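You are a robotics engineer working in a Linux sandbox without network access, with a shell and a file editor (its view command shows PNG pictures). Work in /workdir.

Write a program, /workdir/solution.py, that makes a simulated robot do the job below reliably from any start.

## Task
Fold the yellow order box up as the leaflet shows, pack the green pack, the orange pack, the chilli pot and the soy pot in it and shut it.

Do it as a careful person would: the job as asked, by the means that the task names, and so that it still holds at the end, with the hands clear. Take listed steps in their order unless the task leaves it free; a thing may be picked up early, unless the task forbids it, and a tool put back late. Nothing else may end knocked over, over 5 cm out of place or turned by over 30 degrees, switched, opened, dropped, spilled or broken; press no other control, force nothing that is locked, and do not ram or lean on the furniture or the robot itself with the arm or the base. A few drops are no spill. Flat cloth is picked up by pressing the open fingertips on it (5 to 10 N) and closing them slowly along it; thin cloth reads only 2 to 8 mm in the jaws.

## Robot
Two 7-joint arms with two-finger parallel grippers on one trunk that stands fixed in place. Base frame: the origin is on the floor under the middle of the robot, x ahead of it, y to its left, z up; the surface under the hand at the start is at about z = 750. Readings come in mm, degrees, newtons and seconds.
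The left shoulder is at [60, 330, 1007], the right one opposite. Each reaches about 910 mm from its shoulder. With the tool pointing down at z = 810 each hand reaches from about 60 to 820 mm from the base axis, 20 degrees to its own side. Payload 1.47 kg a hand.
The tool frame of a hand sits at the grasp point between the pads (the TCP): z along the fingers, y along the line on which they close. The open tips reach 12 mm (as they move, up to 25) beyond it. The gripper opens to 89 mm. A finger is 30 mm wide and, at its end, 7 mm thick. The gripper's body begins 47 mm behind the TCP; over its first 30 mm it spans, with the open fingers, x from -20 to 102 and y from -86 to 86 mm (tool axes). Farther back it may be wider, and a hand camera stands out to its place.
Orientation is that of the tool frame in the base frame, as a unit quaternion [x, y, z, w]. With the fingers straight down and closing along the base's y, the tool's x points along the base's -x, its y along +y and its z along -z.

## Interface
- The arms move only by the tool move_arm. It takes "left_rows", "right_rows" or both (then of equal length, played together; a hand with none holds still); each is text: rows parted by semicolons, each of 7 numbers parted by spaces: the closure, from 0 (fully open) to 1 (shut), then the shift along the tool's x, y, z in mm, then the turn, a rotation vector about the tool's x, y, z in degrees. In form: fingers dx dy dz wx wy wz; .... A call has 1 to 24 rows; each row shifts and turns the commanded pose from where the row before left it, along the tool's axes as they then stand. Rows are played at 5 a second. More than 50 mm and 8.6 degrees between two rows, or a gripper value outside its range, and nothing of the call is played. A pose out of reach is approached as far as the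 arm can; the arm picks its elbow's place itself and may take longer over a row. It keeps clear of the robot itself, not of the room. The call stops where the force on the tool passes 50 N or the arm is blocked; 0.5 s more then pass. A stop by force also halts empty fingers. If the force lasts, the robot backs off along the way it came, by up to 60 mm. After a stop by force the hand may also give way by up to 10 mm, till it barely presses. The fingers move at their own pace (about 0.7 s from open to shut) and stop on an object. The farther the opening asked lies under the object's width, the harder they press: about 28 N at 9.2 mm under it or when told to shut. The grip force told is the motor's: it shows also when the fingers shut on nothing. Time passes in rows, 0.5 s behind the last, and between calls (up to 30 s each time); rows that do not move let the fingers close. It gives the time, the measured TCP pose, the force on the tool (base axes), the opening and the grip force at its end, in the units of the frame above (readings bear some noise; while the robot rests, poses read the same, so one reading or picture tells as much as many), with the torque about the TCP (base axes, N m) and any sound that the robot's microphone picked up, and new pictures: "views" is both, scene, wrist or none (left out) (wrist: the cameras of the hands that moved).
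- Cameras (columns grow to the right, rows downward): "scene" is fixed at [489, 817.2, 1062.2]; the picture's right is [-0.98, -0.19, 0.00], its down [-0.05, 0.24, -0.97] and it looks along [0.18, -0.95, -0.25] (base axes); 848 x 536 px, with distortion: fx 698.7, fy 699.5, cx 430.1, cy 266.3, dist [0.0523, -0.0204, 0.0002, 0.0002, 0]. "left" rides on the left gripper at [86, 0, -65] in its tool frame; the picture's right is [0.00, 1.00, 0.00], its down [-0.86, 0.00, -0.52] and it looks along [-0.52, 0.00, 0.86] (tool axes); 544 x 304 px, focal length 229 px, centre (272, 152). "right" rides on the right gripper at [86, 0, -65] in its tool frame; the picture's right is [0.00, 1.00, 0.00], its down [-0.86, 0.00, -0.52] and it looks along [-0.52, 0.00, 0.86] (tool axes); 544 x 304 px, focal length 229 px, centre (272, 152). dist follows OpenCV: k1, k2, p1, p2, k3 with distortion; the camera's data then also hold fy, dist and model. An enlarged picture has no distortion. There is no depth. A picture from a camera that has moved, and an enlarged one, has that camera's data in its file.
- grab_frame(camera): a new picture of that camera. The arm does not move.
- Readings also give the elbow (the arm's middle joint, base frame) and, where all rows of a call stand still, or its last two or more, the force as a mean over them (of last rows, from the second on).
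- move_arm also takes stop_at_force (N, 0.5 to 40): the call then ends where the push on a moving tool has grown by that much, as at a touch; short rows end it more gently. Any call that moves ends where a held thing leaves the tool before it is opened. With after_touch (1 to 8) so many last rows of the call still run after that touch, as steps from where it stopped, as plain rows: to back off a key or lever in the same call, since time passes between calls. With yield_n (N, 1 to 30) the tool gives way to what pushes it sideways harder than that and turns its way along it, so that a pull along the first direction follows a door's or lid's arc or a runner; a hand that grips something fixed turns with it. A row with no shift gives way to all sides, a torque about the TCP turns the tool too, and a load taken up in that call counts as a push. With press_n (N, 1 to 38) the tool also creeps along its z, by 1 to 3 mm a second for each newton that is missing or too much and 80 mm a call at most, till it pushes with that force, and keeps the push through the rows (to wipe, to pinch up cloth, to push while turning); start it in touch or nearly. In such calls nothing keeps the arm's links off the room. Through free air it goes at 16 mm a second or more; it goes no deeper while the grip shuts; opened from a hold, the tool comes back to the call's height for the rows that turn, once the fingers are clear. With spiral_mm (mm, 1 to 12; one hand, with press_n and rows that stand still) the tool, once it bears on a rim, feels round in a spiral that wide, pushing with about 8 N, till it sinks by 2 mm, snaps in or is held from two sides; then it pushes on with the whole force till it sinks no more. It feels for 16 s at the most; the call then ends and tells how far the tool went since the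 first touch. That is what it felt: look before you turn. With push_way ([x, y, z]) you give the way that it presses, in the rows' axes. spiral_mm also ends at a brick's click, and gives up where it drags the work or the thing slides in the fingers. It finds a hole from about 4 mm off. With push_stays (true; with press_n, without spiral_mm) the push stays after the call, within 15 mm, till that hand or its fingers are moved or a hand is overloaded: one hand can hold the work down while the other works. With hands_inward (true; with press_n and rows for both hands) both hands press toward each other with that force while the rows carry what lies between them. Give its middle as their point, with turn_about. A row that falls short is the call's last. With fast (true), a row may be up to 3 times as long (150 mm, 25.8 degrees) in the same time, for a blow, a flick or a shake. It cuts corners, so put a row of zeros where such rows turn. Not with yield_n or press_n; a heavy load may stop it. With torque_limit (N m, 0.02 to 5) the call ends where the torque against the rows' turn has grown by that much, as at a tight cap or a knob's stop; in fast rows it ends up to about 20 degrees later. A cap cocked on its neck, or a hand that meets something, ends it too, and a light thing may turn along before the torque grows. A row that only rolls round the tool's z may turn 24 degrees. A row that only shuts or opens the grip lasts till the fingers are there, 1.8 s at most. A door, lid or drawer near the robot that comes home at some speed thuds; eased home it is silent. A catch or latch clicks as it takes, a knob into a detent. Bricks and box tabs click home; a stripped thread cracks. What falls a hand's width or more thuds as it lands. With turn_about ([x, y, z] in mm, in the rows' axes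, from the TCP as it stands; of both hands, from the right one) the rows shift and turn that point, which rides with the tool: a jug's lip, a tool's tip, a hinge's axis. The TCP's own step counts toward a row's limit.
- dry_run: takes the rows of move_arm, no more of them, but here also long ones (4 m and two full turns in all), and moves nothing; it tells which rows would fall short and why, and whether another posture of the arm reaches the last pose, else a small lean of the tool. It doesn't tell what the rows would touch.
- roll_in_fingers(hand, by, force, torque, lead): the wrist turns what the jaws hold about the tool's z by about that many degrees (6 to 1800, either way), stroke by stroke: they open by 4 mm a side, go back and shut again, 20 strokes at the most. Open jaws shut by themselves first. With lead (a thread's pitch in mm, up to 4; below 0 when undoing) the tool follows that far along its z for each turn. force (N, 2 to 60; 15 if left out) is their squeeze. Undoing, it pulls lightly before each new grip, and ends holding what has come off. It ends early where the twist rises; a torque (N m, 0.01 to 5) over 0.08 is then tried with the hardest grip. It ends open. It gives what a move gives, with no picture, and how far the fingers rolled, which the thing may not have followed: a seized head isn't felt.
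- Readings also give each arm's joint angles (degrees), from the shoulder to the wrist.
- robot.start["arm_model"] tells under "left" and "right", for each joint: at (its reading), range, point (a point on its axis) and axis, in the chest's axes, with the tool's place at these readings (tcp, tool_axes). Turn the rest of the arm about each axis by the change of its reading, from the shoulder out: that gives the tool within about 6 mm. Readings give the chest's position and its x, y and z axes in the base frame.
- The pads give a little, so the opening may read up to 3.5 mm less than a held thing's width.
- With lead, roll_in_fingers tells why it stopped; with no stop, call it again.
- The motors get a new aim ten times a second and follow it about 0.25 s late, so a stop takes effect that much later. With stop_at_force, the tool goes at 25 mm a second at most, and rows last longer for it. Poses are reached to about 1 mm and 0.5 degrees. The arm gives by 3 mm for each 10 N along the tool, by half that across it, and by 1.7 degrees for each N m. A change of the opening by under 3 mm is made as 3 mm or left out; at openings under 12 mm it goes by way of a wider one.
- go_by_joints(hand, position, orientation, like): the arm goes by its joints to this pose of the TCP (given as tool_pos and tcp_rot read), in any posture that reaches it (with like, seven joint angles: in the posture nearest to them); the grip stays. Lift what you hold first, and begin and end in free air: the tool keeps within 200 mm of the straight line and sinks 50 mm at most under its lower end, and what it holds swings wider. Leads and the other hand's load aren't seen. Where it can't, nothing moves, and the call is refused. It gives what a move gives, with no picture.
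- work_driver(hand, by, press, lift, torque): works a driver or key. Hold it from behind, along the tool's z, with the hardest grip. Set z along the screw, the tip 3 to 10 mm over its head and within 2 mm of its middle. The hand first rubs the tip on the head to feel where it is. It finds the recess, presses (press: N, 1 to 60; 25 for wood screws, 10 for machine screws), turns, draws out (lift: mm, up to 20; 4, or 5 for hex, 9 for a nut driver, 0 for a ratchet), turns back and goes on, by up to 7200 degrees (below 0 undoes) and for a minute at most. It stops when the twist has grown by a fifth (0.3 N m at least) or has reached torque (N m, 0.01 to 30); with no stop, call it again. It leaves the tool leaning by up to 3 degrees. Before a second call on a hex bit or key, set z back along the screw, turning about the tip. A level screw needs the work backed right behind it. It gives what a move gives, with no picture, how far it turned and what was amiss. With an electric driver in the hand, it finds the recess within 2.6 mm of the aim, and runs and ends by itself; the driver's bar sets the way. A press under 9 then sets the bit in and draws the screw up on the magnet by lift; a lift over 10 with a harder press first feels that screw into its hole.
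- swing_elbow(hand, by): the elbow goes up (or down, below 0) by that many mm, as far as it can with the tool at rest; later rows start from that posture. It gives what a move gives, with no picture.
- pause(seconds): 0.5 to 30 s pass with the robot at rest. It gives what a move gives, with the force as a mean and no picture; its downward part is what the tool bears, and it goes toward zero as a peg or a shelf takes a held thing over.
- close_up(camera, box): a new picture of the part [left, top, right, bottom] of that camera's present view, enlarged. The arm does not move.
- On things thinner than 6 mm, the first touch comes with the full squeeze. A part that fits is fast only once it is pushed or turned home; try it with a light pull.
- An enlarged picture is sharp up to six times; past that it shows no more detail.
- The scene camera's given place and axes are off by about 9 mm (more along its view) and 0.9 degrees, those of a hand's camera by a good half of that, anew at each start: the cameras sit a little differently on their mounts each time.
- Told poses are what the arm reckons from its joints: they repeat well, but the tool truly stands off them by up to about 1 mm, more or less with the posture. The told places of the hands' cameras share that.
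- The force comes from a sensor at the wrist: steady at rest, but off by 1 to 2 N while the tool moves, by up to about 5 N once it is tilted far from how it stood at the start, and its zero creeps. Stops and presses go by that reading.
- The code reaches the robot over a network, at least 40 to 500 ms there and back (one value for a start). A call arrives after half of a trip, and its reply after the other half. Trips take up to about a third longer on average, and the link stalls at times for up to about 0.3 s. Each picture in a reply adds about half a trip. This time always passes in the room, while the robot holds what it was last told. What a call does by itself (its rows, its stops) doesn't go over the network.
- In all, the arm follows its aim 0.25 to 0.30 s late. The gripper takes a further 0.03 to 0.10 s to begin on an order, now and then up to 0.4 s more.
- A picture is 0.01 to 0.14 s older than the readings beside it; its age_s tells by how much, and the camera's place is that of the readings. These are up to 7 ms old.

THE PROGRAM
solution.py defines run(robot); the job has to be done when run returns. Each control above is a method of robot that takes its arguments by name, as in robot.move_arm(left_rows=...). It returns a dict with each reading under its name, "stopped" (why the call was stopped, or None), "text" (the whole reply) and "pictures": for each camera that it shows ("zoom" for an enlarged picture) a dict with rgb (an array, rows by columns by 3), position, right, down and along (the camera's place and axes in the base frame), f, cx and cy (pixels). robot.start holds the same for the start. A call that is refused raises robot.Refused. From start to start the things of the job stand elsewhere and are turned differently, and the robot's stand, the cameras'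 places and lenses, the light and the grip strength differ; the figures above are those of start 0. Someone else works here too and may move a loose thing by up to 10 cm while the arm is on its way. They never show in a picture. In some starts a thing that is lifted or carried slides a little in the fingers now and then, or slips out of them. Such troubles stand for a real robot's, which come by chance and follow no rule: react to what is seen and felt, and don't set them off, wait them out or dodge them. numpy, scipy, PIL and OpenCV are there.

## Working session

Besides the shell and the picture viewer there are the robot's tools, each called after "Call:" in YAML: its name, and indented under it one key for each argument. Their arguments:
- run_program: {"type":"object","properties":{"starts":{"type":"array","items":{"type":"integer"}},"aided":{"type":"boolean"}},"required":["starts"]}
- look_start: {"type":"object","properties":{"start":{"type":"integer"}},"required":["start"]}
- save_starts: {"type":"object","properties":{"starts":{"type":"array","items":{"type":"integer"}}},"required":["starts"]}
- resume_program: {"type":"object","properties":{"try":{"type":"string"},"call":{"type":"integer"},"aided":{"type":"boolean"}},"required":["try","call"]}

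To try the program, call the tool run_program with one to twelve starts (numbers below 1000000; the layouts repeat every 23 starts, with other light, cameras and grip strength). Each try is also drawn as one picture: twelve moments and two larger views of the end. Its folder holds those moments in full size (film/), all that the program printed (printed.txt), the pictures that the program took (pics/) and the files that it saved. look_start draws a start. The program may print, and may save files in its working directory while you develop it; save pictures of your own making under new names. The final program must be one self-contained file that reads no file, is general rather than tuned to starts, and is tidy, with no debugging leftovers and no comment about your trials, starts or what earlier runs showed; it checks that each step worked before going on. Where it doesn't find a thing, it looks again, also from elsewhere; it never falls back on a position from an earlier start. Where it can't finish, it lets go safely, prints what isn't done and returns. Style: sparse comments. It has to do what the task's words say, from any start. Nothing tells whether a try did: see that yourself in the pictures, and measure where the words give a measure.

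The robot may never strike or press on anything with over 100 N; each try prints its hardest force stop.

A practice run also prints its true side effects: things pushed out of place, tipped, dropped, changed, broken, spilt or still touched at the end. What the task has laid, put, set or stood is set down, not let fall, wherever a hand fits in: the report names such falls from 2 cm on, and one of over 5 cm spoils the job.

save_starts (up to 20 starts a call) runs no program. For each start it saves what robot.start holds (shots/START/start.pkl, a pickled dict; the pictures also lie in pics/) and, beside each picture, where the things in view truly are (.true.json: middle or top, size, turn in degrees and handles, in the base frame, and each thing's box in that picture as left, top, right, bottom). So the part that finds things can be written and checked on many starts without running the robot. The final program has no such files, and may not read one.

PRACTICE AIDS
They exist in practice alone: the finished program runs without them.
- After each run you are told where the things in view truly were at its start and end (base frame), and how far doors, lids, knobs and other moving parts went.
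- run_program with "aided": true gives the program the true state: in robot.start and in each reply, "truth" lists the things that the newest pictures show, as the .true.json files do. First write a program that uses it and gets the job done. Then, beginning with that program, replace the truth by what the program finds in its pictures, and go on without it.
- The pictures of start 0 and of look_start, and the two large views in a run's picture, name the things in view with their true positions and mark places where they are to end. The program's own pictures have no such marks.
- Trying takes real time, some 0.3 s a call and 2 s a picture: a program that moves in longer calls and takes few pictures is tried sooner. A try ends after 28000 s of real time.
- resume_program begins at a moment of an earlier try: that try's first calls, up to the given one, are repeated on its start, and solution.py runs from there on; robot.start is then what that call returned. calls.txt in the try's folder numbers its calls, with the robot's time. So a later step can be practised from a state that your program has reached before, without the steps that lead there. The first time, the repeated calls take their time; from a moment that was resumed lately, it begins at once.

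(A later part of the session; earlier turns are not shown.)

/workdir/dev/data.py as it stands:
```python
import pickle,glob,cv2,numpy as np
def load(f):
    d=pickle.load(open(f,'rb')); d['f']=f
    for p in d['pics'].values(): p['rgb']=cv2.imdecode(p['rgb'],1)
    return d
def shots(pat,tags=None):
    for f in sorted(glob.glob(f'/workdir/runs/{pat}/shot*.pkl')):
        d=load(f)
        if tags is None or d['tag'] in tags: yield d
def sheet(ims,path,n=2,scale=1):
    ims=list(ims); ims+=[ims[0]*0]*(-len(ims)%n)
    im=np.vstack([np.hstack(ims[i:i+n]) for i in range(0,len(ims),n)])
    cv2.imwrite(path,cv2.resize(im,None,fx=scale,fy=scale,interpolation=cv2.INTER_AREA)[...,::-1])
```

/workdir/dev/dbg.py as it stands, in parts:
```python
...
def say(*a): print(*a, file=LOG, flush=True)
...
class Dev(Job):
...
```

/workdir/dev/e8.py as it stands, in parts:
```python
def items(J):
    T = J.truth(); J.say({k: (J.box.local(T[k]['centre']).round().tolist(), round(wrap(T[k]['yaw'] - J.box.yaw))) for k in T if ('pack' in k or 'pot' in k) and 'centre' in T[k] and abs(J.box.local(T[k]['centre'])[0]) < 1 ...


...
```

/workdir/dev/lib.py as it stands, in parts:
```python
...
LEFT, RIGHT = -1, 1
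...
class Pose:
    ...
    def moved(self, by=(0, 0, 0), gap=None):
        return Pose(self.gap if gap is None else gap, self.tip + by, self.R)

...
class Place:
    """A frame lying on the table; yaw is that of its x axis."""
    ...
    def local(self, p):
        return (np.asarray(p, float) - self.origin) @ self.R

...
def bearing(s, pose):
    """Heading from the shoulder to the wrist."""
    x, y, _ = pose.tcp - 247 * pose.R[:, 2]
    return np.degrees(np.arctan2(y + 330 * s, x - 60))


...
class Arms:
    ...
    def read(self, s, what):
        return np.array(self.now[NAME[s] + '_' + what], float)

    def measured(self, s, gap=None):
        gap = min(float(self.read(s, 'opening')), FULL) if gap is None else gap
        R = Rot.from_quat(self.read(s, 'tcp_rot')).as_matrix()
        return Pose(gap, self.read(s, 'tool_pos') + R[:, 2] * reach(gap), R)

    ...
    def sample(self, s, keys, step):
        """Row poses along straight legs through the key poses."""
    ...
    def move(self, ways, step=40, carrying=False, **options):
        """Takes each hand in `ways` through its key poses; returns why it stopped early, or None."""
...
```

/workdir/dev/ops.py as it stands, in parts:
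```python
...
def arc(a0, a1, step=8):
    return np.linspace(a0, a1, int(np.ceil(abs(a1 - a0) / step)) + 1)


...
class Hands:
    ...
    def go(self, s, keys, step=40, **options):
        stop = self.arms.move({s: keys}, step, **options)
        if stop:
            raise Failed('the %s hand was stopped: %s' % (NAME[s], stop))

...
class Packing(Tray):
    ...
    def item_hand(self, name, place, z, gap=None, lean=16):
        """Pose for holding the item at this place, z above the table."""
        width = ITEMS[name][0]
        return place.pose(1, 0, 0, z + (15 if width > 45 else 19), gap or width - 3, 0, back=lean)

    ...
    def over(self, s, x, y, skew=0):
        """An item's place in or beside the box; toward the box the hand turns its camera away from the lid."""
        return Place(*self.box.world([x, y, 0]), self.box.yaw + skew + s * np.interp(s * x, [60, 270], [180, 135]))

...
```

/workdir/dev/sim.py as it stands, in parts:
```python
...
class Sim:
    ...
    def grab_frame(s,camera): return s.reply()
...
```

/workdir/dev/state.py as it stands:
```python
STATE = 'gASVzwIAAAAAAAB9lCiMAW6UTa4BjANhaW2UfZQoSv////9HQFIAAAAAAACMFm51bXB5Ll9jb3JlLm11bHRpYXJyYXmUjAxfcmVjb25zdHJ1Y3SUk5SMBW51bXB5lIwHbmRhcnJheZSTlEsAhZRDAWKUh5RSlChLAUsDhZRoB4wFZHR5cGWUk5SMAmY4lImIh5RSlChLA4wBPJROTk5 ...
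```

```bash
cd /workdir && ./L 039_start20 300 414 | cut -c1-200; echo; ./L 039_start3 330 417 | cut -c1-200
```

```text
## finding the blank and the things to pack
## laying the blank at the table's edge
## raising the front and back walls
## turning the ears in
## rolling the side walls in
## packing
302 spot green pack 0.83 at [477. 353.] e [-2.  1.] 0 tilt 0 z 764
306 gripped 49.9 6.2 | box [-1 -3  0] -0 | J -13,-3,51,-22 2,0,67,89 -322 z 1265 1303 t 705
309 carried True | box [-1 -3  0] -0 | J 7,-25,26,-121 2,0,67,89 -322 z 1268 1303 t 714
316 SURVEY q 0.92 at [476. -14.] -91  | box [-1 -2  0] -0 | J 8,0,68,92 2,0,67,89 -322 z 1267 1303 t 731
316 spot green pack 0.82 at [481.  26.] e [ 2. -2.] 0 tilt 0 z 766
319 spot orange pack 0.81 at [ 501. -383.] e [-2.  1.] 0 tilt 0 z 764
323 gripped 49.9 4.9 | box [-1 -2  0] -0 | J 8,0,68,92 -12,-2,54,-21 -327 z 1301 1255 t 750
326 carried True | box [-1 -2  0] -0 | J 8,0,68,92 6,-25,24,-122 -323 z 1302 1257 t 759
333 SURVEY q 0.91 at [476. -14.] -90  | box [-1 -2  0] -1 | J 8,0,68,92 9,0,68,89 -330 z 1302 1272 t 776
333 spot orange pack 0.84 at [479. -59.] e [ 1. -3.] -1 tilt 0 z 766
342 spot chilli pot 0.78 at [684. 274.] e [0. 0.]  tilt 0 z 765
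344 spot chilli pot 0.77 at [708. 263.] e [-0.  0.]  tilt 0 z 764
346 spot chilli pot 0.68 at [708. 263.] e [-0.  0.]  tilt 0 z 764
350 gripped 39.4 3.8 | box [-1 -2  0] -1 | J 6,-19,73,-50 1,-4,26,-119 -332 z 1122 1264 t 818
353 carried False | box [-1 -1  0] -1 | J 23,-27,35,-115 1,-4,26,-119 -331 z 1124 1302 t 827
365 SURVEY q 0.91 at [476. -14.] -91  | box [ 0 -1  0] -0 | J 1,0,68,92 1,0,68,89 -341 z 1285 1300 t 855
365 spot chilli pot 0.58 at [444.  37.] e [-1. -7.]  tilt 79 z 799
377 SURVEY q 0.90 at [476. -14.] -91  | box [-1 -1  0] -0 | J 4,0,68,92 1,0,68,89 -322 z 1283 1302 t 886
377 spot chilli pot 0.57 at [442.  36.] e [-3. -7.]  tilt 79 z 798
389 SURVEY q 0.91 at [476. -14.] -91  | box [-1 -1  0] -0 | J 5,0,68,92 1,0,68,89 -322 z 1282 1302 t 916
389 spot chilli pot 0.60 at [443.  35.] e [-3. -7.]  tilt 79 z 798
401 SURVEY q 0.90 at [476. -13.] -91  | box [ 0 -1  0] -0 | J 6,0,68,92 1,0,68,89 -322 z 1282 1302 t 948
401 spot chilli pot 0.59 at [444.  35.] e [-4. -6.]  tilt 79 z 799
413 SURVEY q 0.91 at [476. -14.] -91  | box [-1 -1  0] -0 | J 6,0,68,92 1,0,68,89 -322 z 1283 1302 t 978
413 spot chilli pot 0.59 at [445.  35.] e [-3. -6.]  tilt 79 z 799
FAILED Failed('the chilli pot did not come to lie in its place') 
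414 end | box [-1 -1  0] -0 | J 6,0,68,92 1,0,68,89 -321 z 1303 1302 t 978

## finding the blank and the things to pack
## laying the blank at the table's edge
## raising the front and back walls
## turning the ears in
## rolling the side walls in
## packing
331 SURVEY q 0.91 at [485.  -5.] -88  | box [ 1 -2  0] -1 | J -3,0,68,92 0,0,68,90 -320 z 1267 1302 t 738
331 spot green pack 0.82 at [487.  36.] e [ 1. -1.] -1 tilt 0 z 766
333 spot orange pack 0.75 at [ 427. -363.] e [-0.  2.] -2 tilt 0 z 764
337 gripped 49.9 17.3 | box [ 1 -2  0] -1 | J -3,0,68,92 -19,4,50,-5 -329 z 1302 1281 t 749
340 carried True | box [ 1 -2  0] -1 | J -3,0,68,92 3,-23,24,-126 -319 z 1302 1280 t 760
347 SURVEY q 0.89 at [485.  -5.] -89  | box [ 1 -2  0] -0 | J -3,0,68,92 5,0,68,90 -328 z 1302 1269 t 777
347 spot orange pack 0.84 at [491. -48.] e [ 1. -1.] -1 tilt 0 z 766
356 spot chilli pot 0.57 at [535. 338.] e [-1.  1.]  tilt 0 z 764
360 gripped 39.1 5.2 | box [ 1 -2  0] -0 | J -12,-10,49,-47 -1,-4,26,-119 -334 z 1254 1261 t 812
363 carried True | box [ 1 -2  0] -0 | J 2,-21,30,-121 -1,-4,26,-119 -333 z 1256 1303 t 820
374 SURVEY q 0.88 at [484.  -5.] -89  | box [ 1 -1  0] -0 | J 4,0,68,92 2,0,68,90 -339 z 1251 1301 t 849
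374 spot chilli pot 0.81 at [513.  -7.] e [ 1. -1.]  tilt 0 z 766
377 spot soy pot 0.72 at [ 560. -358.] e [-2.  0.]  tilt 0 z 764
381 gripped 38.9 2.9 | box [ 1 -1  0] -0 | J 4,0,68,92 -4,-18,46,-59 -322 z 1301 1251 t 863
383 carried False | box [ 1 -1  0] -0 | J 4,0,68,92 -1,-18,50,-53 -314 z 1301 1252 t 865
388 SURVEY q 0.87 at [485.  -5.] -89  | box [ 1 -2  0] -0 | J 4,0,68,92 7,0,68,90 -321 z 1301 1282 t 875
388 spot soy pot 0.35 at [482.  15.] e [-55. 366.]  tilt 79 z 768
394 spot soy pot 0.40 at [ 544. -350.] e [6. 1.]  tilt 79 z 768
398 spot soy pot 0.40 at [ 536. -352.] e [-1. -0.]  tilt 79 z 768
402 spot soy pot 0.33 at [ 536. -350.] e [-2.  0.]  tilt 79 z 768
406 spot soy pot 0.22 at [735. 180.] e [198. 531.]  tilt 79 z 768
416 spot soy pot 0.27 at [ 277. -179.] e [-260.  172.]  tilt 79 z 768
FAILED Failed('not found: the soy pot') 
417 end | box [ 1 -2  0] -0 | J 1,0,68,92 1,0,68,90 -344 z 1280 1280 t 942
```

```bash
cd /workdir && ls runs/039_start3 | head -30; sed -n '378,386p' runs/039_start3/calls.txt | cut -c1-400; echo; sed -n '348,357p' runs/039_start20/calls.txt | cut -c1-400; grep -n "STOP\|SOUND\|NOTE" runs/039_start3/log.txt | tail -8;  grep -n "STOP\|SOUND\|NOTE" runs/039_start20/log.txt | tail -12; cat dev/w1.py
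```

```text
calls.txt
film
film.png
log.txt
pics
printed.txt
shot008.pkl
shot019.pkl
shot023.pkl
shot031.pkl
shot048.pkl
shot056.pkl
shot064.pkl
shot072.pkl
shot084.pkl
shot090.pkl
shot101.pkl
shot113.pkl
shot126.pkl
shot150.pkl
shot166.pkl
shot199.pkl
shot210.pkl
shot220.pkl
shot258.pkl
shot315.pkl
shot317.pkl
shot331.pkl
shot333.pkl
shot347.pkl
378 858.8 s move_arm
379 860.6 s move_arm
380 863.0 s move_arm
381 863.0 s grab_frame
382 864.9 s move_arm
383 864.9 s grab_frame
384 867.1 s move_arm
385 873.1 s move_arm
386 874.9 s move_arm

348 815.5 s move_arm
349 817.6 s move_arm
350 817.7 s grab_frame
351 823.2 s move_arm
352 826.6 s move_arm
353 826.8 s grab_frame
354 828.5 s move_arm
355 830.9 s move_arm
356 836.9 s move_arm
357 839.7 s move_arm
51:STOP 215 stopped in row 4 (right hand): the held thing left the tool; the comma
56:STOP 233 stopped in row 4 (right hand): the held thing left the tool; the comma
59:STOP 248 stopped in row 4 (left hand): the held thing left the tool; the comman
67:STOP 281 stopped in row 6 (right hand): the held thing left the tool; the comma
69:SOUND 286 click, click
74:SOUND 304 click, click
75:STOP 304 stopped in row 6 (left hand): the held thing left the tool; the comman
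97:STOP 382 stopped in row 6 (right hand): the held thing left the tool; the comma
24:STOP 97 stopped in row 3 (left hand): the held thing left the tool; the comman
26:STOP 100 stopped in row 3 (left hand): the held thing left the tool; the comman
29:STOP 113 stopped in row 3 (left hand): the held thing left the tool; the comman
33:STOP 131 stopped in row 4 (right hand): the held thing left the tool; the comma
37:STOP 158 stopped in row 3 (right hand): the held thing left the tool; the comma
45:STOP 182 stopped in row 4 (right hand): the held thing left the tool; the comma
47:STOP 195 stopped in row 4 (right hand): the held thing left the tool; the comma
52:STOP 214 stopped in row 4 (right hand): the held thing left the tool; the comma
55:STOP 229 stopped in row 4 (left hand): the held thing left the tool; the comman
64:SOUND 266 click, click
70:SOUND 289 click, click
88:STOP 352 stopped in row 14 (left hand): the held thing left the tool; the comma
from v1 import *
def shot(run,n):
    d=load(glob.glob(f'/workdir/runs/*{run}/shot{n:03d}.pkl')[0]); d['V']=views(d,d['mounts']); return d
if __name__=='__main__':
    ims=[]
    for a in sys.argv[1:]:
        r,n=a.split(':'); ims+=[draw(v) for v in shot(r,int(n))['V']]
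    sheet(ims,'/workdir/tmp/a.png',min(3,len(ims)))
```

```bash
cd /workdir && grep -h "gripped [0-9]\|carried" runs/03[6-9]_*/log.txt | cut -c1-30 | awk '{ if ($2=="gripped") {g=$3" "$4} else print g, $3}' | sort | uniq -c | sort -k2,2 -k3,3n | awk '{print $2,$3,$4,"x"$1}' | column -c 200
```

```text
bash: column: command not found
```

```bash
cd /workdir && grep -h "gripped [0-9]\|carried" runs/03[6-9]_*/log.txt | cut -c1-30 | awk '{ if ($2=="gripped") {g=$3" "$4} else print g, $3}' | sort -n | tr '\n' ';'; echo; cat runs/039_start3/printed.txt | tail; cat dev/v1.py; ls runs/039_start3/pics | tail -30
```

```text
38.7 4.2: True:;38.7 4.2: True:;38.7 4.3: True:;38.7 4.8: True:;38.7 5.2: True:;38.7 5.2: True:;38.8 3.9: True:;38.8 4.1: True:;38.8 4.6: True:;38.8 5.6: True:;38.9 2.5: True:;38.9 2.9: False:;38.9 3.4: True:;38.9 3.5: True:;38.9 5.2: True:;38.9 5.5: True:;39.1 2.8: True:;39.1 3.2: True:;39.1 3.4: True:;39.1 4.2: True:;39.1 5.2: True:;39.2 3.1: True:;39.2 3.3: True:;39.2 3.3: True:;39.2 3.6: True:;39.2 3.8: True:;39.2 4.2: True:;39.2 4.6: True:;39.2 4.7: True:;39.2 4.7: True:;39.2 4.8: True:;39.2 4.8: True:;39.2 4.9: True:;39.2 4.9: True:;39.2 5.0: True:;39.2 5.1: True:;39.2 5.2: True:;39.2 5.2: True:;39.2 5.3: True:;39.2 5.6: True:;39.3 3.3: True:;39.3 3.4: True:;39.3 4.1: True:;39.3 4.7: True:;39.3 5.1: True:;39.3 5.6: True:;39.4 3.8: False:;49.9 17.3: True:;49.9 17.5: True:;49.9 17.7: True:;49.9 17.7: True:;49.9 17.7: True:;49.9 17.8: True:;49.9 17.8: True:;49.9 17.8: True:;49.9 18.0: True:;49.9 18.0: True:;49.9 18.0: True:;49.9 18.0: True:;49.9 18.4: True:;49.9 18.5: True:;49.9 19.1: True:;49.9 19.4: True:;49.9 4.9: True:;49.9 6.0: True:;49.9 6.2: True:;50.0 17.6: True:;50.0 17.8: True:;50.0 17.8: True:;50.0 17.9: True:;50.0 18.0: True:;50.0 18.0: True:;50.0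 18.1: True:;50.0 18.1: True:;50.0 18.2: True:;50.0 18.2: True:;50.0 18.2: True:;50.0 18.2: True:;50.0 18.3: True:;50.0 18.6: True:;50.1 17.5: True:;50.1 17.7: True:;50.1 17.9: True:;50.1 17.9: True:;50.1 18.0: True:;50.1 18.1: True:;50.1 18.1: True:;50.1 18.2: True:;50.1 18.4: True:;50.1 18.5: True:;50.1 18.7: True:;50.1 5.7: True:;50.1 6.0: True:;50.5 16.3: True:;50.5 17.9: True:;50.7 17.7: True:;
Stopped: not found: the soy pot. Not done: packing; folding the lid's flaps; shutting the lid; .
import sys,time; sys.path.insert(0,'/workdir/dev')
from data import *
for f in ('lib','see'): exec(open(f'/workdir/dev/{f}.py').read())
def hands(n):
    A=Arms.__new__(Arms); A.now=n; return {s:A.measured(s) for s in NAME}
def views(d,mounts,which=NAME): return [View(s,d['pics'][NAME[s]],hands(d['now']),mounts[s]) for s in which if NAME[s] in d['pics']]
def draw(v,model=None,k=1):
    im=np.clip(v.rgb,0,255).astype(np.uint8); im[v.hidden>0]=im[v.hidden>0]//2+np.uint8([0,0,90])
    im=cv2.resize(im,None,fx=k,fy=k,interpolation=cv2.INTER_CUBIC)
    if model:
        for c in panel_corners(*model): cv2.polylines(im,[np.int32(((v.project(c)+.5)*k-.5)*8)],True,(255,0,0),1,cv2.LINE_AA,3)
    return im
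if __name__=='__main__':
  ims=[]
  for i in range(40):
    st=pickle.load(open(f'/workdir/shots/{i}/start.pkl','rb')); import json
    T={t['name']:t for g in glob.glob(f'/workdir/shots/{i}/pics/*.true.json') for t in (lambda x:x if isinstance(x,list) else x.get('things'))(json.load(open(g)))}['yellow order box']
    M={s:np.zeros(6) for s in NAME}; t0=time.time()
    V=views({'pics':st['pictures'],'now':st},M); b=find_blank(V,750); t1=time.time(); S=Shape(V,b,{}).search().refine(); c=S.model()[0]
    print(i,(b.origin[:2]-T['centre'][:2]).round(),round(wrap(b.yaw-T['yaw'])),(c.origin[:2]-T['centre'][:2]).round(),round(wrap(c.yaw-T['yaw']),1),'q %.2f n %d t %.1f %.1f'%(S.quality,len(S.left),t1-t0,time.time()-t1), end=' | ' if i%2==0 else '\n')
    if i<4: ims+=[draw(v,S.model()) for v in V]
  sheet(ims,'/workdir/tmp/a.png',4,.8)
415_scene.json
415_scene.png
417_scene.json
417_scene.png
421_left.json
421_left.png
422_right.json
422_right.png
427_left.json
427_left.png
428_right.json
428_right.png
431_left.json
431_left.png
432_right.json
432_right.png
435_left.json
435_left.png
436_right.json
436_right.png
440_left.json
440_left.png
441_right.json
441_right.png
450_left.json
450_left.png
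451_right.json
451_right.png
452_scene.json
452_scene.png
```

```bash
cd /workdir/dev && python w1.py 039_start3:388 039_start3:394 039_start20:365; python - <<'E'
import pickle
for r,n in (('039_start3',388),('039_start20',365)):
    d=pickle.load(open(f'/workdir/runs/{r}/shot{n}.pkl','rb'))
    for k,v in d['T'].items():
        if 'pot' in k or 'pack' in k: print(v)
E
```

```text
{'name': 'green pack', 'centre': [486.0, 51.0, 766.0], 'size': [50.0, 84.0, 29.0], 'yaw': 91.0, 'tilt': 0, 'foot_top_z': [752.0, 781.0]}
{'name': 'orange pack', 'centre': [491.0, -62.0, 766.0], 'size': [50.0, 84.0, 29.0], 'yaw': 91.0, 'tilt': 0, 'foot_top_z': [752.0, 781.0]}
{'name': 'chilli pot', 'centre': [512.0, -6.0, 766.0], 'size': [40.0, 40.0, 29.0], 'yaw': 157.0, 'tilt': 0, 'foot_top_z': [752.0, 781.0]}
{'name': 'soy pot', 'centre': [537.0, -351.0, 768.0], 'size': [40.0, 40.0, 29.0], 'yaw': -37.0, 'tilt': 79, 'foot_top_z': [738.0, 797.0]}
{'name': 'green pack', 'centre': [479.0, 44.0, 766.0], 'size': [50.0, 84.0, 29.0], 'yaw': 89.0, 'tilt': 0, 'foot_top_z': [752.0, 781.0]}
{'name': 'orange pack', 'centre': [478.0, -69.0, 766.0], 'size': [50.0, 84.0, 29.0], 'yaw': 89.0, 'tilt': 0, 'foot_top_z': [752.0, 781.0]}
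{'name': 'chilli pot', 'centre': [445.0, 44.0, 799.0], 'size': [40.0, 40.0, 29.0], 'yaw': 153.0, 'tilt': 79, 'foot_top_z': [768.0, 829.0]}
{'name': 'soy pot', 'centre': [641.0, -343.0, 764.0], 'size': [40.0, 40.0, 29.0], 'yaw': -115.0, 'tilt': 0, 'foot_top_z': [750.0, 779.0]}
```

View /workdir/tmp/a.png

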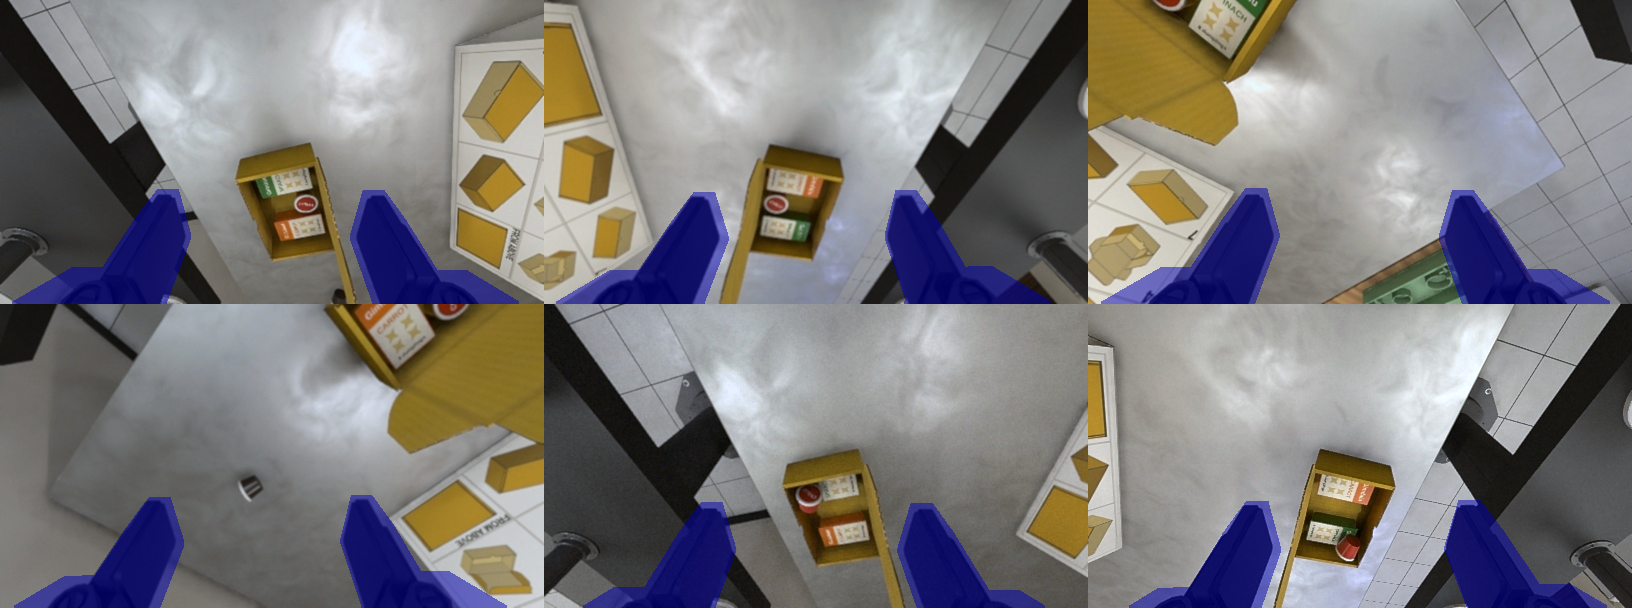

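```bash
cd /workdir && cat from mk mkdev; cat dev/ed.py; cp solution.py tmp/solution_039.py; ls runs | tail -12; grep -n "" runs/039_start20/log.txt | sed -n 18,30p | cut -c1-170
```

```text
#!/bin/bash
# ./from RUNNUMBER CALL  -> dev/state.py
cd /workdir; d=$(ls -d runs/$1_*); echo "STATE = '$(grep "^$2 " $d/states.txt | tail -1 | cut -d' ' -f2)'" > dev/state.py; echo $d $(wc -c < dev/state.py)
#!/bin/bash
cd /workdir; cat "$@" > solution.py; python3 -c "import ast;ast.parse(open('solution.py').read())"
#!/bin/bash
cd /workdir; ./mk dev/lib.py dev/see.py dev/ops.py dev/job.py dev/dbg.py "$@"
class F:
    def __init__(s, name): s.p='/workdir/dev/'+name; s.s=open(s.p).read()
    def __enter__(s): return s
    def __exit__(s, e, *a):
        if not e: open(s.p,'w').write(s.s)
    def sub(s, a, b):
        assert s.s.count(a) == 1, (s.s.count(a), a)
        s.s = s.s.replace(a, b)
    def between(s, a, b, new):
        assert s.s.count(a) == 1, (s.s.count(a), a)
        i = s.s.index(a); j = s.s.index(b, i) if b else len(s.s)
        s.s = s.s[:i] + new + s.s[j:]
038_start21
038_start7
038_start8
038_start9
039_start17
039_start18
039_start20
039_start22
039_start25
039_start3
039_start35
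039_start37
18:72 spot chilli pot 0.72 at [631. 298.] e [1. 0.]  tilt 0 z 764
19:72 spot soy pot 0.79 at [ 642. -345.] e [ 2. -2.]  tilt 0 z 764
20:80 SURVEY q 0.91 at [458. -72.] -111 :  | box [-1 -1  0] -0 | J 0,0,68,100 1,0,68,82 Ry -368 z 1297 1280 t 215
21:86 dragged:  | box [-40 -22   0] -1 rF[1 1 5] | J 0,0,68,100 10,-8,34,25 Ry -328 z 1301 1253 t 228
22:STOP 87 stopped in row 3 (right hand): the held thing left the tool; the comma
23:92 SURVEY q 0.92 at [451. -27.] -112 :  | box [-1 -1  0] 0 | J 0,0,68,100 0,0,67,82 Ry -328 z 1301 1253 t 237
24:STOP 97 stopped in row 3 (left hand): the held thing left the tool; the comman
25:99 dragged:  | box [ -2 -21   0] 18 lF[0 3 7] | J 0,0,27,-59 0,0,67,82 Ry -329 z 1254 1304 t 254
26:STOP 100 stopped in row 3 (left hand): the held thing left the tool; the comman
27:106 SURVEY q 0.93 at [431. -16.] -94 :  | box [ 0 -1  0] -0 | J 6,1,67,95 4,0,67,88 Ry -329 z 1278 1304 t 266
28:112 dragged:  | box [ 0 -1  0] 2 lF[0 2 6] | J 0,0,28,-60 4,0,67,88 Ry -326 z 1276 1305 t 281
29:STOP 113 stopped in row 3 (left hand): the held thing left the tool; the comman
30:118 SURVEY q 0.94 at [429. -15.] -92 :  | box [0 0 0] -0 | J 6,1,68,93 4,0,67,88 Ry -326 z 1278 1305 t 291
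```

```bash
cd /workdir && cat > from <<'E'
#!/bin/bash
# ./from RUN_startN CALL  -> dev/state.py
cd /workdir; d=$(ls -d runs/$1* | head -1); echo "STATE = '$(grep "^$2 " $d/states.txt | tail -1 | cut -d' ' -f2)'" > dev/state.py; echo $d $(wc -c < dev/state.py)
E
./from 039_start20 350
cat > dev/x1.py <<'E'

def run(robot):
    global LOG
    LOG = open('log.txt', 'w')
    J = Dev(robot); R = J.robot; s = LEFT; name = 'chilli pot'
    def log(tag):
        r = R.grab_frame(camera='left'); t = R.T[name]; m = J.arms.measured(s)
        say(R.n, tag, 't %.1f' % r['clock'] if 'clock' in r else '', 'rel', (np.array(t['centre']) - m.tip).round(1), 'tilt', t['tilt'], 'z', t['centre'][2], 'open', J.arms.read(s, 'opening'), J.arms.read(s, 'finger_force'))
    log('start')
    at = J.arms.aim[s]
    say(J.arms.move({s: at.moved([0, 0, 38])}, 20, carrying=True)); log('up')
    for k in range(14):
        say(J.arms.move({s: J.arms.aim[s].moved([-12, 0, 0])}, 20, carrying=True)); log('step')
E
./mkdev dev/state.py dev/x1.py
```

```text
runs/039_start20 1939
```

Call:
resume_program:
  try: "039_start20"
  call: 350
  aided: true

```text
start 20: the program ran to its end; ended at 835 s after 31 calls; force stops 0; side effects: or chilli is still touched; picture: runs/040_start20/film.png
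truly, at the start (base frame, mm): yellow order box middle [457.0, -72.0, 751.0], turned -111.0 degrees; green pack middle [479.0, 317.0, 764.0], turned -115.0 degrees; yellow order box inside top [461.0, -73.0, 752.0], turned -111.0 degrees; orange pack middle [502.0, -327.0, 764.0], turned -71.0 degrees; chilli pot middle [630.0, 297.0, 764.0], turned -119.0 degrees; soy pot middle [641.0, -343.0, 764.0], turned -115.0 degrees; yellow order box left front ear middle [420.0, 73.0, 751.0], turned to -0.0 degrees (shut 90.0, open 0.0); yellow order box left inner wall middle [524.0, 104.0, 751.0], turned to 0.0 degrees (shut 90.0, open 0.0); yellow order box right back ear middle [493.0, -216.0, 751.0], turned to 0.0 degrees (shut 90.0, open 0.0); yellow order box left wall top middle [513.0, 76.0, 751.0], turned to 0.0 degrees (shut 90.0, open 0.0); yellow order box right inner wall middle [390.0, -247.0, 751.0], turned to 0.0 degrees (shut 90.0, open 0.0); yellow order box right wall top middle [401.0, -219.0, 751.0], turned to 0.0 degrees (shut 90.0, open 0.0); yellow order box right outer wall middle [412.0, -190.0, 751.0], turned to -0.0 degrees (shut 90.0, open 0.0); yellow order box left outer wall middle [502.0, 47.0, 751.0], turned to -0.0 degrees (shut 90.0, open 0.0); yellow order box right lid wing middle [581.0, -238.0, 751.0], turned to 0.0 degrees (shut 90.0, open 0.0); yellow order box right front ear middle [334.0, -155.0, 751.0], turned to -0.0 degrees (shut 90.0, open 0.0)
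truly, at the end (base frame, mm): yellow order box middle [474.0, -13.0, 751.0], turned -91.0 degrees; green pack middle [479.0, 42.0, 766.0], turned 90.0 degrees; orange pack middle [478.0, -70.0, 766.0], turned 89.0 degrees; chilli pot middle [541.0, 263.0, 804.0], turned -119.0 degrees; soy pot middle [641.0, -343.0, 764.0], turned -115.0 degrees; yellow order box right lid wing middle [532.0, -125.0, 867.0], turned to 0.1 degrees (shut 90.0, open 0.0); yellow order box left wall top middle [476.0, 83.0, 808.0], turned to 95.6 degrees (shut 90.0, open 0.0); yellow order box right wall top middle [473.0, -109.0, 808.0], turned to 87.0 degrees (shut 90.0, open 0.0); yellow order box left outer wall middle [476.0, 86.0, 780.0], turned to 89.5 degrees (shut 90.0, open 0.0); yellow order box right front ear middle [440.0, -109.0, 778.0], turned to 89.5 degrees (shut 90.0, open 0.0); yellow order box right inner wall middle [473.0, -106.0, 780.0], turned to 92.3 degrees (shut 90.0, open 0.0); yellow order box lid middle [534.0, -14.0, 865.0], turned to 0.7 degrees (shut 90.0, open 0.0); yellow order box tuck flap middle [534.0, -14.0, 948.0], turned to 0.5 degrees (shut 90.0, open 0.0); yellow order box front wall middle [416.0, -12.0, 779.0], turned to 89.1 degrees (shut 90.0, open 0.0)
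truly, parts that move: yellow order box left front ear turns from 90 (shut) to 0 (open) degrees: -0 at the start, -0.1 to 159.4 on the way, 89.5 at the end; yellow order box left inner wall turns from 90 (shut) to 0 (open) degrees: 0 at the start, 0 to 100.5 on the way, 83.7 at the end; yellow order box right back ear turns from 90 (shut) to 0 (open) degrees: 0 at the start, -54.6 to 147.4 on the way, 89.5 at the end; yellow order box left wall top turns from 90 (shut) to 0 (open) degrees: 0 at the start, 0 to 103.3 on the way, 95.6 at the end; yellow order box right inner wall turns from 90 (shut) to 0 (open) degrees: 0 at the start, -0.1 to 114.6 on the way, 92.3 at the end; yellow order box right wall top turns from 90 (shut) to 0 (open) degrees: 0 at the start, -0.3 to 88.3 on the way, 87 at the end; yellow order box right outer wall turns from 90 (shut) to 0 (open) degrees: -0 at the start, -0 to 90.4 on the way, 89.5 at the end; yellow order box left outer wall turns from 90 (shut) to 0 (open) degrees: -0 at the start, -0 to 90.4 on the way, 89.5 at the end
```

```bash
cd /workdir && ls runs | tail -3 && cat runs/040_start20/log.txt | cut -c1-200
```

```text
039_start35
039_start37
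040_start20
351 start  rel [-0.2 -0.7 -3.7] tilt 0 z 765.0 open 39.4 3.4
None
353 up  rel [ 0.8 -0.3 -3.1] tilt 0 z 803.0 open 39.4 3.1
None
355 step  rel [ 0.7 -0.1 -2.9] tilt 0 z 804.0 open 39.4 3.4
None
357 step  rel [ 0.2 -0.6 -2.7] tilt 0 z 804.0 open 39.4 3.9
None
359 step  rel [ 0.2 -0.5 -3.2] tilt 0 z 804.0 open 39.4 3.2
None
361 step  rel [ 0.6 -0.6 -3.8] tilt 0 z 803.0 open 39.4 3.8
None
363 step  rel [-0.2 -0.6 -3.7] tilt 0 z 803.0 open 39.4 3.5
None
365 step  rel [ 0.1 -0.1 -3.6] tilt 0 z 803.0 open 39.4 3.7
None
367 step  rel [ 0.7 -0.2 -4. ] tilt 0 z 803.0 open 39.4 3.8
None
369 step  rel [ 0.3 -0.5 -4.2] tilt 0 z 803.0 open 39.4 3.1
None
371 step  rel [ 0.2 -0.4 -4.3] tilt 0 z 803.0 open 39.4 3.2
None
373 step  rel [-0.1 -0.5 -3.3] tilt 0 z 804.0 open 39.4 3.8
None
375 step  rel [ 0.6 -0.6 -4.2] tilt 0 z 803.0 open 39.4 3.8
None
377 step  rel [ 0.4 -0.6 -3.5] tilt 0 z 804.0 open 39.4 2.8
None
379 step  rel [ 0.4 -0.7 -3.5] tilt 0 z 804.0 open 39.4 3.8
None
381 step  rel [-0.2 -0.6 -3.7] tilt 0 z 804.0 open 39.4 3.2
```

```bash
cd /workdir && cat > dev/x1.py <<'E'

def run(robot):
    global LOG
    LOG = open('log.txt', 'w')
    J = Dev(robot); R = J.robot; s = LEFT; name = 'chilli pot'
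    def log(tag):
        r = R.grab_frame(camera='left'); t = R.T[name]; m = J.arms.measured(s)
        say(R.n, tag, 'rel', ((np.array(t['centre']) - m.tip) @ m.R).round(1), 'tilt', t['tilt'], 'z', t['centre'][2], 'open', J.arms.read(s, 'opening'), J.arms.read(s, 'finger_force'), J.box.local(m.tip).round(), J.arms.read(s, 'joint angles'))
    x, y = 0, 28
    item = J.items[name]
    at = Place(*item.origin, bearing(s, J.item_hand(name, item, 0, None, 16)) - 90 + s * 70)
    lane = J.over(s, s * 270, -15)
    way = [(at, 38)] + [(Place(*lane.origin, yaw), 38) for yaw in arc(at.yaw, lane.yaw, 45)]
    way += [(J.over(s, u, v), z) for u, v, z in ((s * 170, -15, 72), (x, -15, 72), (x, y, 68))]
    keys = [J.item_hand(name, place, z) for place, z in way]
    for k in range(4):
        stop = J.arms.move({s: keys if k % 2 == 0 else keys[::-1]}, 20, carrying=True)
        log('pass %d %s' % (k, stop))
        if stop: break
E
./mkdev dev/state.py dev/x1.py
```

```text
(no output)
```

Call:
resume_program:
  try: "039_start20"
  call: 350
  aided: true

```text
start 20: the program ran to its end; ended at 827 s after 3 calls; force stops 0; side effects: chilli pot was let fall 4 cm into its place; picture: runs/041_start20/film.png
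truly, at the start (base frame, mm): yellow order box middle [457.0, -72.0, 751.0], turned -111.0 degrees; green pack middle [479.0, 317.0, 764.0], turned -115.0 degrees; yellow order box inside top [461.0, -73.0, 752.0], turned -111.0 degrees; orange pack middle [502.0, -327.0, 764.0], turned -71.0 degrees; chilli pot middle [630.0, 297.0, 764.0], turned -119.0 degrees; soy pot middle [641.0, -343.0, 764.0], turned -115.0 degrees; yellow order box left front ear middle [420.0, 73.0, 751.0], turned to -0.0 degrees (shut 90.0, open 0.0); yellow order box left inner wall middle [524.0, 104.0, 751.0], turned to 0.0 degrees (shut 90.0, open 0.0); yellow order box right back ear middle [493.0, -216.0, 751.0], turned to 0.0 degrees (shut 90.0, open 0.0); yellow order box left wall top middle [513.0, 76.0, 751.0], turned to 0.0 degrees (shut 90.0, open 0.0); yellow order box right inner wall middle [390.0, -247.0, 751.0], turned to 0.0 degrees (shut 90.0, open 0.0); yellow order box right wall top middle [401.0, -219.0, 751.0], turned to 0.0 degrees (shut 90.0, open 0.0); yellow order box right outer wall middle [412.0, -190.0, 751.0], turned to -0.0 degrees (shut 90.0, open 0.0); yellow order box left outer wall middle [502.0, 47.0, 751.0], turned to -0.0 degrees (shut 90.0, open 0.0); yellow order box right lid wing middle [581.0, -238.0, 751.0], turned to 0.0 degrees (shut 90.0, open 0.0); yellow order box right front ear middle [334.0, -155.0, 751.0], turned to -0.0 degrees (shut 90.0, open 0.0)
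truly, at the end (base frame, mm): yellow order box middle [474.0, -13.0, 751.0], turned -91.0 degrees; green pack middle [479.0, 42.0, 766.0], turned 90.0 degrees; yellow order box inside top [478.0, -13.0, 752.0], turned -91.0 degrees; orange pack middle [478.0, -70.0, 766.0], turned 89.0 degrees; chilli pot middle [462.0, 28.0, 795.0], turned 145.0 degrees; soy pot middle [641.0, -343.0, 764.0], turned -115.0 degrees; yellow order box lid middle [534.0, -14.0, 865.0], turned to 0.7 degrees (shut 90.0, open 0.0); yellow order box front wall middle [416.0, -12.0, 779.0], turned to 89.2 degrees (shut 90.0, open 0.0); yellow order box left wall top middle [476.0, 83.0, 808.0], turned to 95.6 degrees (shut 90.0, open 0.0); yellow order box tuck flap middle [534.0, -14.0, 948.0], turned to 0.5 degrees (shut 90.0, open 0.0); yellow order box back wall middle [533.0, -14.0, 780.0], turned to 89.1 degrees (shut 90.0, open 0.0); yellow order box right wall top middle [473.0, -109.0, 808.0], turned to 87.0 degrees (shut 90.0, open 0.0); yellow order box left inner wall middle [476.0, 80.0, 780.0], turned to 83.7 degrees (shut 90.0, open 0.0); yellow order box left outer wall middle [476.0, 86.0, 780.0], turned to 89.5 degrees (shut 90.0, open 0.0); yellow order box left lid wing middle [536.0, 97.0, 867.0], turned to 0.0 degrees (shut 90.0, open 0.0); yellow order box right inner wall middle [473.0, -106.0, 780.0], turned to 92.3 degrees (shut 90.0, open 0.0)
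truly, parts that move: yellow order box left front ear turns from 90 (shut) to 0 (open) degrees: -0 at the start, -0 to -0 on the way, -0 at the end; yellow order box left inner wall turns from 90 (shut) to 0 (open) degrees: 0 at the start, 0 to 83.7 on the way, 83.7 at the end; yellow order box right back ear turns from 90 (shut) to 0 (open) degrees: 0 at the start, 0 to 89.5 on the way, 89.5 at the end; yellow order box left wall top turns from 90 (shut) to 0 (open) degrees: 0 at the start, 0 to 95.6 on the way, 95.6 at the end; yellow order box right inner wall turns from 90 (shut) to 0 (open) degrees: 0 at the start, 0 to 92.3 on the way, 92.3 at the end; yellow order box right wall top turns from 90 (shut) to 0 (open) degrees: 0 at the start, 0 to 87 on the way, 87 at the end; yellow order box right outer wall turns from 90 (shut) to 0 (open) degrees: -0 at the start, -0 to -0 on the way, -0 at the end; yellow order box left outer wall turns from 90 (shut) to 0 (open) degrees: -0 at the start, -0 to 89.5 on the way, 89.5 at the end
```

```bash
cd /workdir && cat runs/041_start20/log.txt | cut -c1-330
```

```text
STOP 352 stopped in row 14 (left hand): the held thing left the tool; the comma
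353 pass 0 stopped in row 14 (left hand): the held thing left the tool; the commanded pose is now the measured one rel [12.3 32.5 45. ] tilt 0 z 795.0 open 37.1 0.0 [ -9. -14.  92.] [  20.2   11.6   23.6  125.1  -27.5   36.  -114.8]
```

```bash
cd /workdir && python - <<'E'
s=open('dev/x1.py').read()
i=s.index("    for k in range(4):")
s=s[:i]+'''    rows = J.arms.sample(s, keys, 20)
    rows = rows + rows[::-1]
    for k in range(0, len(rows), 3):
        stop = J.arms.move({s: rows[k:k + 3]}, 21, carrying=True)
        log('row %d %s' % (k, stop))
        if stop: break
'''
s=s.replace(", J.arms.read(s, 'joint angles'))", ", J.arms.now['clock'])")
open('dev/x1.py','w').write(s)
E
./mkdev dev/state.py dev/x1.py
```

```text
(no output)
```

Call:
resume_program:
  try: "039_start20"
  call: 350
  aided: true

```text
start 20: the program ran to its end; ended at 835 s after 24 calls; force stops 0; side effects: or chilli was dropped, not set down; chilli pot was let fall 7 cm into its place; picture: runs/042_start20/film.png
truly, at the start (base frame, mm): yellow order box middle [457.0, -72.0, 751.0], turned -111.0 degrees; green pack middle [479.0, 317.0, 764.0], turned -115.0 degrees; yellow order box inside top [461.0, -73.0, 752.0], turned -111.0 degrees; orange pack middle [502.0, -327.0, 764.0], turned -71.0 degrees; chilli pot middle [630.0, 297.0, 764.0], turned -119.0 degrees; soy pot middle [641.0, -343.0, 764.0], turned -115.0 degrees; yellow order box left front ear middle [420.0, 73.0, 751.0], turned to -0.0 degrees (shut 90.0, open 0.0); yellow order box left inner wall middle [524.0, 104.0, 751.0], turned to 0.0 degrees (shut 90.0, open 0.0); yellow order box right back ear middle [493.0, -216.0, 751.0], turned to 0.0 degrees (shut 90.0, open 0.0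); yellow order box left wall top middle [513.0, 76.0, 751.0], turned to 0.0 degrees (shut 90.0, open 0.0); yellow order box right inner wall middle [390.0, -247.0, 751.0], turned to 0.0 degrees (shut 90.0, open 0.0); yellow order box right wall top middle [401.0, -219.0, 751.0], turned to 0.0 degrees (shut 90.0, open 0.0); yellow order box right outer wall middle [412.0, -190.0, 751.0], turned to -0.0 degrees (shut 90.0, open 0.0); yellow order box left outer wall middle [502.0, 47.0, 751.0], turned to -0.0 degrees (shut 90.0, open 0.0); yellow order box right lid wing middle [581.0, -238.0, 751.0], turned to 0.0 degrees (shut 90.0, open 0.0); yellow order box right front ear middle [334.0, -155.0, 751.0], turned to -0.0 degrees (shut 90.0, open 0.0)
truly, at the end (base frame, mm): yellow order box middle [474.0, -13.0, 751.0], turned -91.0 degrees; green pack middle [479.0, 42.0, 766.0], turned 90.0 degrees; yellow order box inside top [478.0, -13.0, 752.0], turned -91.0 degrees; orange pack middle [478.0, -76.0, 766.0], turned 87.0 degrees; chilli pot middle [491.0, -28.0, 767.0], turned -122.0 degrees; soy pot middle [641.0, -343.0, 764.0], turned -115.0 degrees; yellow order box left wall top middle [476.0, 83.0, 808.0], turned to 95.6 degrees (shut 90.0, open 0.0); yellow order box lid middle [534.0, -14.0, 865.0], turned to 0.7 degrees (shut 90.0, open 0.0); yellow order box front wall middle [416.0, -12.0, 779.0], turned to 89.2 degrees (shut 90.0, open 0.0); yellow order box left inner wall middle [476.0, 80.0, 780.0], turned to 83.7 degrees (shut 90.0, open 0.0); yellow order box left outer wall middle [476.0, 86.0, 780.0], turned to 89.5 degrees (shut 90.0, open 0.0); yellow order box left lid wing middle [536.0, 97.0, 867.0], turned to 0.0 degrees (shut 90.0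, open 0.0); yellow order box tuck flap middle [534.0, -14.0, 948.0], turned to 0.5 degrees (shut 90.0, open 0.0); yellow order box back wall middle [533.0, -14.0, 780.0], turned to 89.1 degrees (shut 90.0, open 0.0); yellow order box right wall top middle [473.0, -109.0, 808.0], turned to 87.0 degrees (shut 90.0, open 0.0); yellow order box right inner wall middle [473.0, -106.0, 780.0], turned to 92.3 degrees (shut 90.0, open 0.0)
truly, parts that move: yellow order box left front ear turns from 90 (shut) to 0 (open) degrees: -0 at the start, -0 to 89.5 on the way, 89.5 at the end; yellow order box left inner wall turns from 90 (shut) to 0 (open) degrees: 0 at the start, 0 to 83.7 on the way, 83.7 at the end; yellow order box right back ear turns from 90 (shut) to 0 (open) degrees: 0 at the start, 0 to 89.5 on the way, 89.5 at the end; yellow order box left wall top turns from 90 (shut) to 0 (open) degrees: 0 at the start, 0 to 95.6 on the way, 95.6 at the end; yellow order box right inner wall turns from 90 (shut) to 0 (open) degrees: 0 at the start, 0 to 92.3 on the way, 92.3 at the end; yellow order box right wall top turns from 90 (shut) to 0 (open) degrees: 0 at the start, 0 to 87 on the way, 87 at the end; yellow order box right outer wall turns from 90 (shut) to 0 (open) degrees: -0 at the start, -0 to -0 on the way, -0 at the end; yellow order box left outer wall turns from 90 (shut) to 0 (open) degrees: -0 at the start, -0 to 89.5 on the way, 89.5 at the end
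```

```bash
cd /workdir && cat runs/042_start20/log.txt | cut -c1-230
```

```text
352 row 0 None rel [0.8 0.1 3.9] tilt 0 z 803.0 open 39.4 3.5 [-278.  212.   57.] 819.0
354 row 3 None rel [ 1.6 -0.7  3. ] tilt 0 z 804.0 open 39.4 3.5 [-276.  155.   58.] 820.4
356 row 6 None rel [1.2 0.2 4. ] tilt 0 z 803.0 open 39.4 3.0 [-275.   98.   58.] 821.8
358 row 9 None rel [1.7 0.2 4.1] tilt 0 z 803.0 open 39.4 3.5 [-273.   42.   58.] 823.2
360 row 12 None rel [ 1.9 -0.2  3.6] tilt 0 z 804.0 open 39.4 3.5 [-270.  -14.   58.] 824.6
362 row 15 None rel [0.9 0.  3.5] tilt 0 z 804.0 open 39.4 3.2 [-271.  -15.   58.] 826.1
364 row 18 None rel [1.7 0.1 3.8] tilt 0 z 804.0 open 39.4 3.7 [-271.  -15.   59.] 827.5
366 row 21 None rel [ 1.4 -0.2  3.5] tilt 0 z 810.0 open 39.4 3.6 [-254.  -15.   64.] 829.0
368 row 24 None rel [ 1.2 -0.   3.2] tilt 0 z 827.0 open 39.4 3.6 [-204.  -15.   81.] 830.4
370 row 27 None rel [1.7 0.5 3.2] tilt 0 z 838.0 open 39.4 3.1 [-151.  -14.   92.] 831.8
372 row 30 None rel [ 1.4 -0.   3.2] tilt 1 z 838.0 open 39.4 3.4 [-95. -14.  92.] 833.2
STOP 373 stopped in row 3 (left hand): the held thing left the tool; the comman
374 row 33 stopped in row 3 (left hand): the held thing left the tool; the commanded pose is now the measured one rel [ -3.  -55.   78.7] tilt 180 z 767.0 open 37.1 0.0 [-38. -14.  92.] 834.7
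```

```bash
cd /workdir && python - <<'E'
s=open('dev/x1.py').read()
i=s.index("    keys = [J.item_hand")
s=s[:i]+'''    J.go(s, [J.arms.aim[s].moved(gap=33.5)] * 3); log('tight')
    keys = [J.item_hand(name, place, z, 33.5) for place, z in way]
    for k in range(4):
        stop = J.arms.move({s: keys if k % 2 == 0 else keys[::-1]}, 20, carrying=True)
        log('pass %d %s' % (k, stop))
        if stop: break
    else:
        J.go(s, [J.item_hand(name, at, 0, 33.5), J.item_hand(name, at, 0, 60), J.item_hand(name, at, 0, 60), J.item_hand(name, at, 60, 60)], 8); log('down')
'''
open('dev/x1.py','w').write(s)
E
./mkdev dev/state.py dev/x1.py
```

```text
(no output)
```

Call:
resume_program:
  try: "039_start20"
  call: 350
  aided: true

```text
start 20: the program ran to its end; ended at 826 s after 5 calls; force stops 0; side effects: none; picture: runs/043_start20/film.png
truly, at the start (base frame, mm): yellow order box middle [457.0, -72.0, 751.0], turned -111.0 degrees; green pack middle [479.0, 317.0, 764.0], turned -115.0 degrees; yellow order box inside top [461.0, -73.0, 752.0], turned -111.0 degrees; orange pack middle [502.0, -327.0, 764.0], turned -71.0 degrees; chilli pot middle [630.0, 297.0, 764.0], turned -119.0 degrees; soy pot middle [641.0, -343.0, 764.0], turned -115.0 degrees; yellow order box left front ear middle [420.0, 73.0, 751.0], turned to -0.0 degrees (shut 90.0, open 0.0); yellow order box left inner wall middle [524.0, 104.0, 751.0], turned to 0.0 degrees (shut 90.0, open 0.0); yellow order box right back ear middle [493.0, -216.0, 751.0], turned to 0.0 degrees (shut 90.0, open 0.0); yellow order box left wall top middle [513.0, 76.0, 751.0], turned to 0.0 degrees (shut 90.0, open 0.0); yellow order box right inner wall middle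 [390.0, -247.0, 751.0], turned to 0.0 degrees (shut 90.0, open 0.0); yellow order box right wall top middle [401.0, -219.0, 751.0], turned to 0.0 degrees (shut 90.0, open 0.0); yellow order box right outer wall middle [412.0, -190.0, 751.0], turned to -0.0 degrees (shut 90.0, open 0.0); yellow order box left outer wall middle [502.0, 47.0, 751.0], turned to -0.0 degrees (shut 90.0, open 0.0); yellow order box right lid wing middle [581.0, -238.0, 751.0], turned to 0.0 degrees (shut 90.0, open 0.0); yellow order box right front ear middle [334.0, -155.0, 751.0], turned to -0.0 degrees (shut 90.0, open 0.0)
truly, at the end (base frame, mm): yellow order box middle [474.0, -13.0, 751.0], turned -91.0 degrees; green pack middle [479.0, 42.0, 766.0], turned 90.0 degrees; orange pack middle [478.0, -70.0, 766.0], turned 89.0 degrees; chilli pot middle [510.0, 271.0, 765.0], turned 111.0 degrees; soy pot middle [641.0, -343.0, 764.0], turned -115.0 degrees; yellow order box left wall top middle [476.0, 83.0, 808.0], turned to 95.6 degrees (shut 90.0, open 0.0); yellow order box left lid wing middle [536.0, 97.0, 867.0], turned to 0.0 degrees (shut 90.0, open 0.0); yellow order box left outer wall middle [476.0, 86.0, 780.0], turned to 89.5 degrees (shut 90.0, open 0.0); yellow order box left front ear middle [443.0, 84.0, 778.0], turned to 89.5 degrees (shut 90.0, open 0.0); yellow order box left inner wall middle [476.0, 80.0, 780.0], turned to 83.7 degrees (shut 90.0, open 0.0); yellow order box right lid wing middle [532.0, -125.0, 867.0], turned to 0.1 degrees (shut 90.0, open 0.0); yellow order box right wall top middle [473.0, -109.0, 808.0], turned to 87.0 degrees (shut 90.0, open 0.0); yellow order box right inner wall middle [473.0, -106.0, 780.0], turned to 92.3 degrees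 (shut 90.0, open 0.0); yellow order box right back ear middle [506.0, -110.0, 778.0], turned to 89.5 degrees (shut 90.0, open 0.0); yellow order box lid middle [534.0, -14.0, 865.0], turned to 0.7 degrees (shut 90.0, open 0.0); yellow order box front wall middle [416.0, -12.0, 779.0], turned to 89.1 degrees (shut 90.0, open 0.0)
truly, parts that move: yellow order box left front ear turns from 90 (shut) to 0 (open) degrees: -0 at the start, -0 to 89.5 on the way, 89.5 at the end; yellow order box left inner wall turns from 90 (shut) to 0 (open) degrees: 0 at the start, 0 to 83.7 on the way, 83.7 at the end; yellow order box right back ear turns from 90 (shut) to 0 (open) degrees: 0 at the start, 0 to 89.5 on the way, 89.5 at the end; yellow order box left wall top turns from 90 (shut) to 0 (open) degrees: 0 at the start, 0 to 95.6 on the way, 95.6 at the end; yellow order box right inner wall turns from 90 (shut) to 0 (open) degrees: 0 at the start, 0 to 92.3 on the way, 92.3 at the end; yellow order box right wall top turns from 90 (shut) to 0 (open) degrees: 0 at the start, 0 to 87 on the way, 87 at the end; yellow order box right outer wall turns from 90 (shut) to 0 (open) degrees: -0 at the start, -0 to -0 on the way, -0 at the end; yellow order box left outer wall turns from 90 (shut) to 0 (open) degrees: -0 at the start, -0 to 89.5 on the way, 89.5 at the end
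```

```bash
cd /workdir && cat runs/043_start20/log.txt | cut -c1-230
```

```text
352 tight rel [ 1.7 -0.4  3.4] tilt 0 z 766.0 open 38.6 10.7 [-279.  230.   20.] 819.2
STOP 354 stopped in row 4 (left hand): the held thing left the tool; the comman
355 pass 0 stopped in row 4 (left hand): the held thing left the tool; the commanded pose is now the measured one rel [-61.1  51.2  87.1] tilt 180 z 765.0 open 33.5 0.1 [-199.  -14.   82.] 826.2
```

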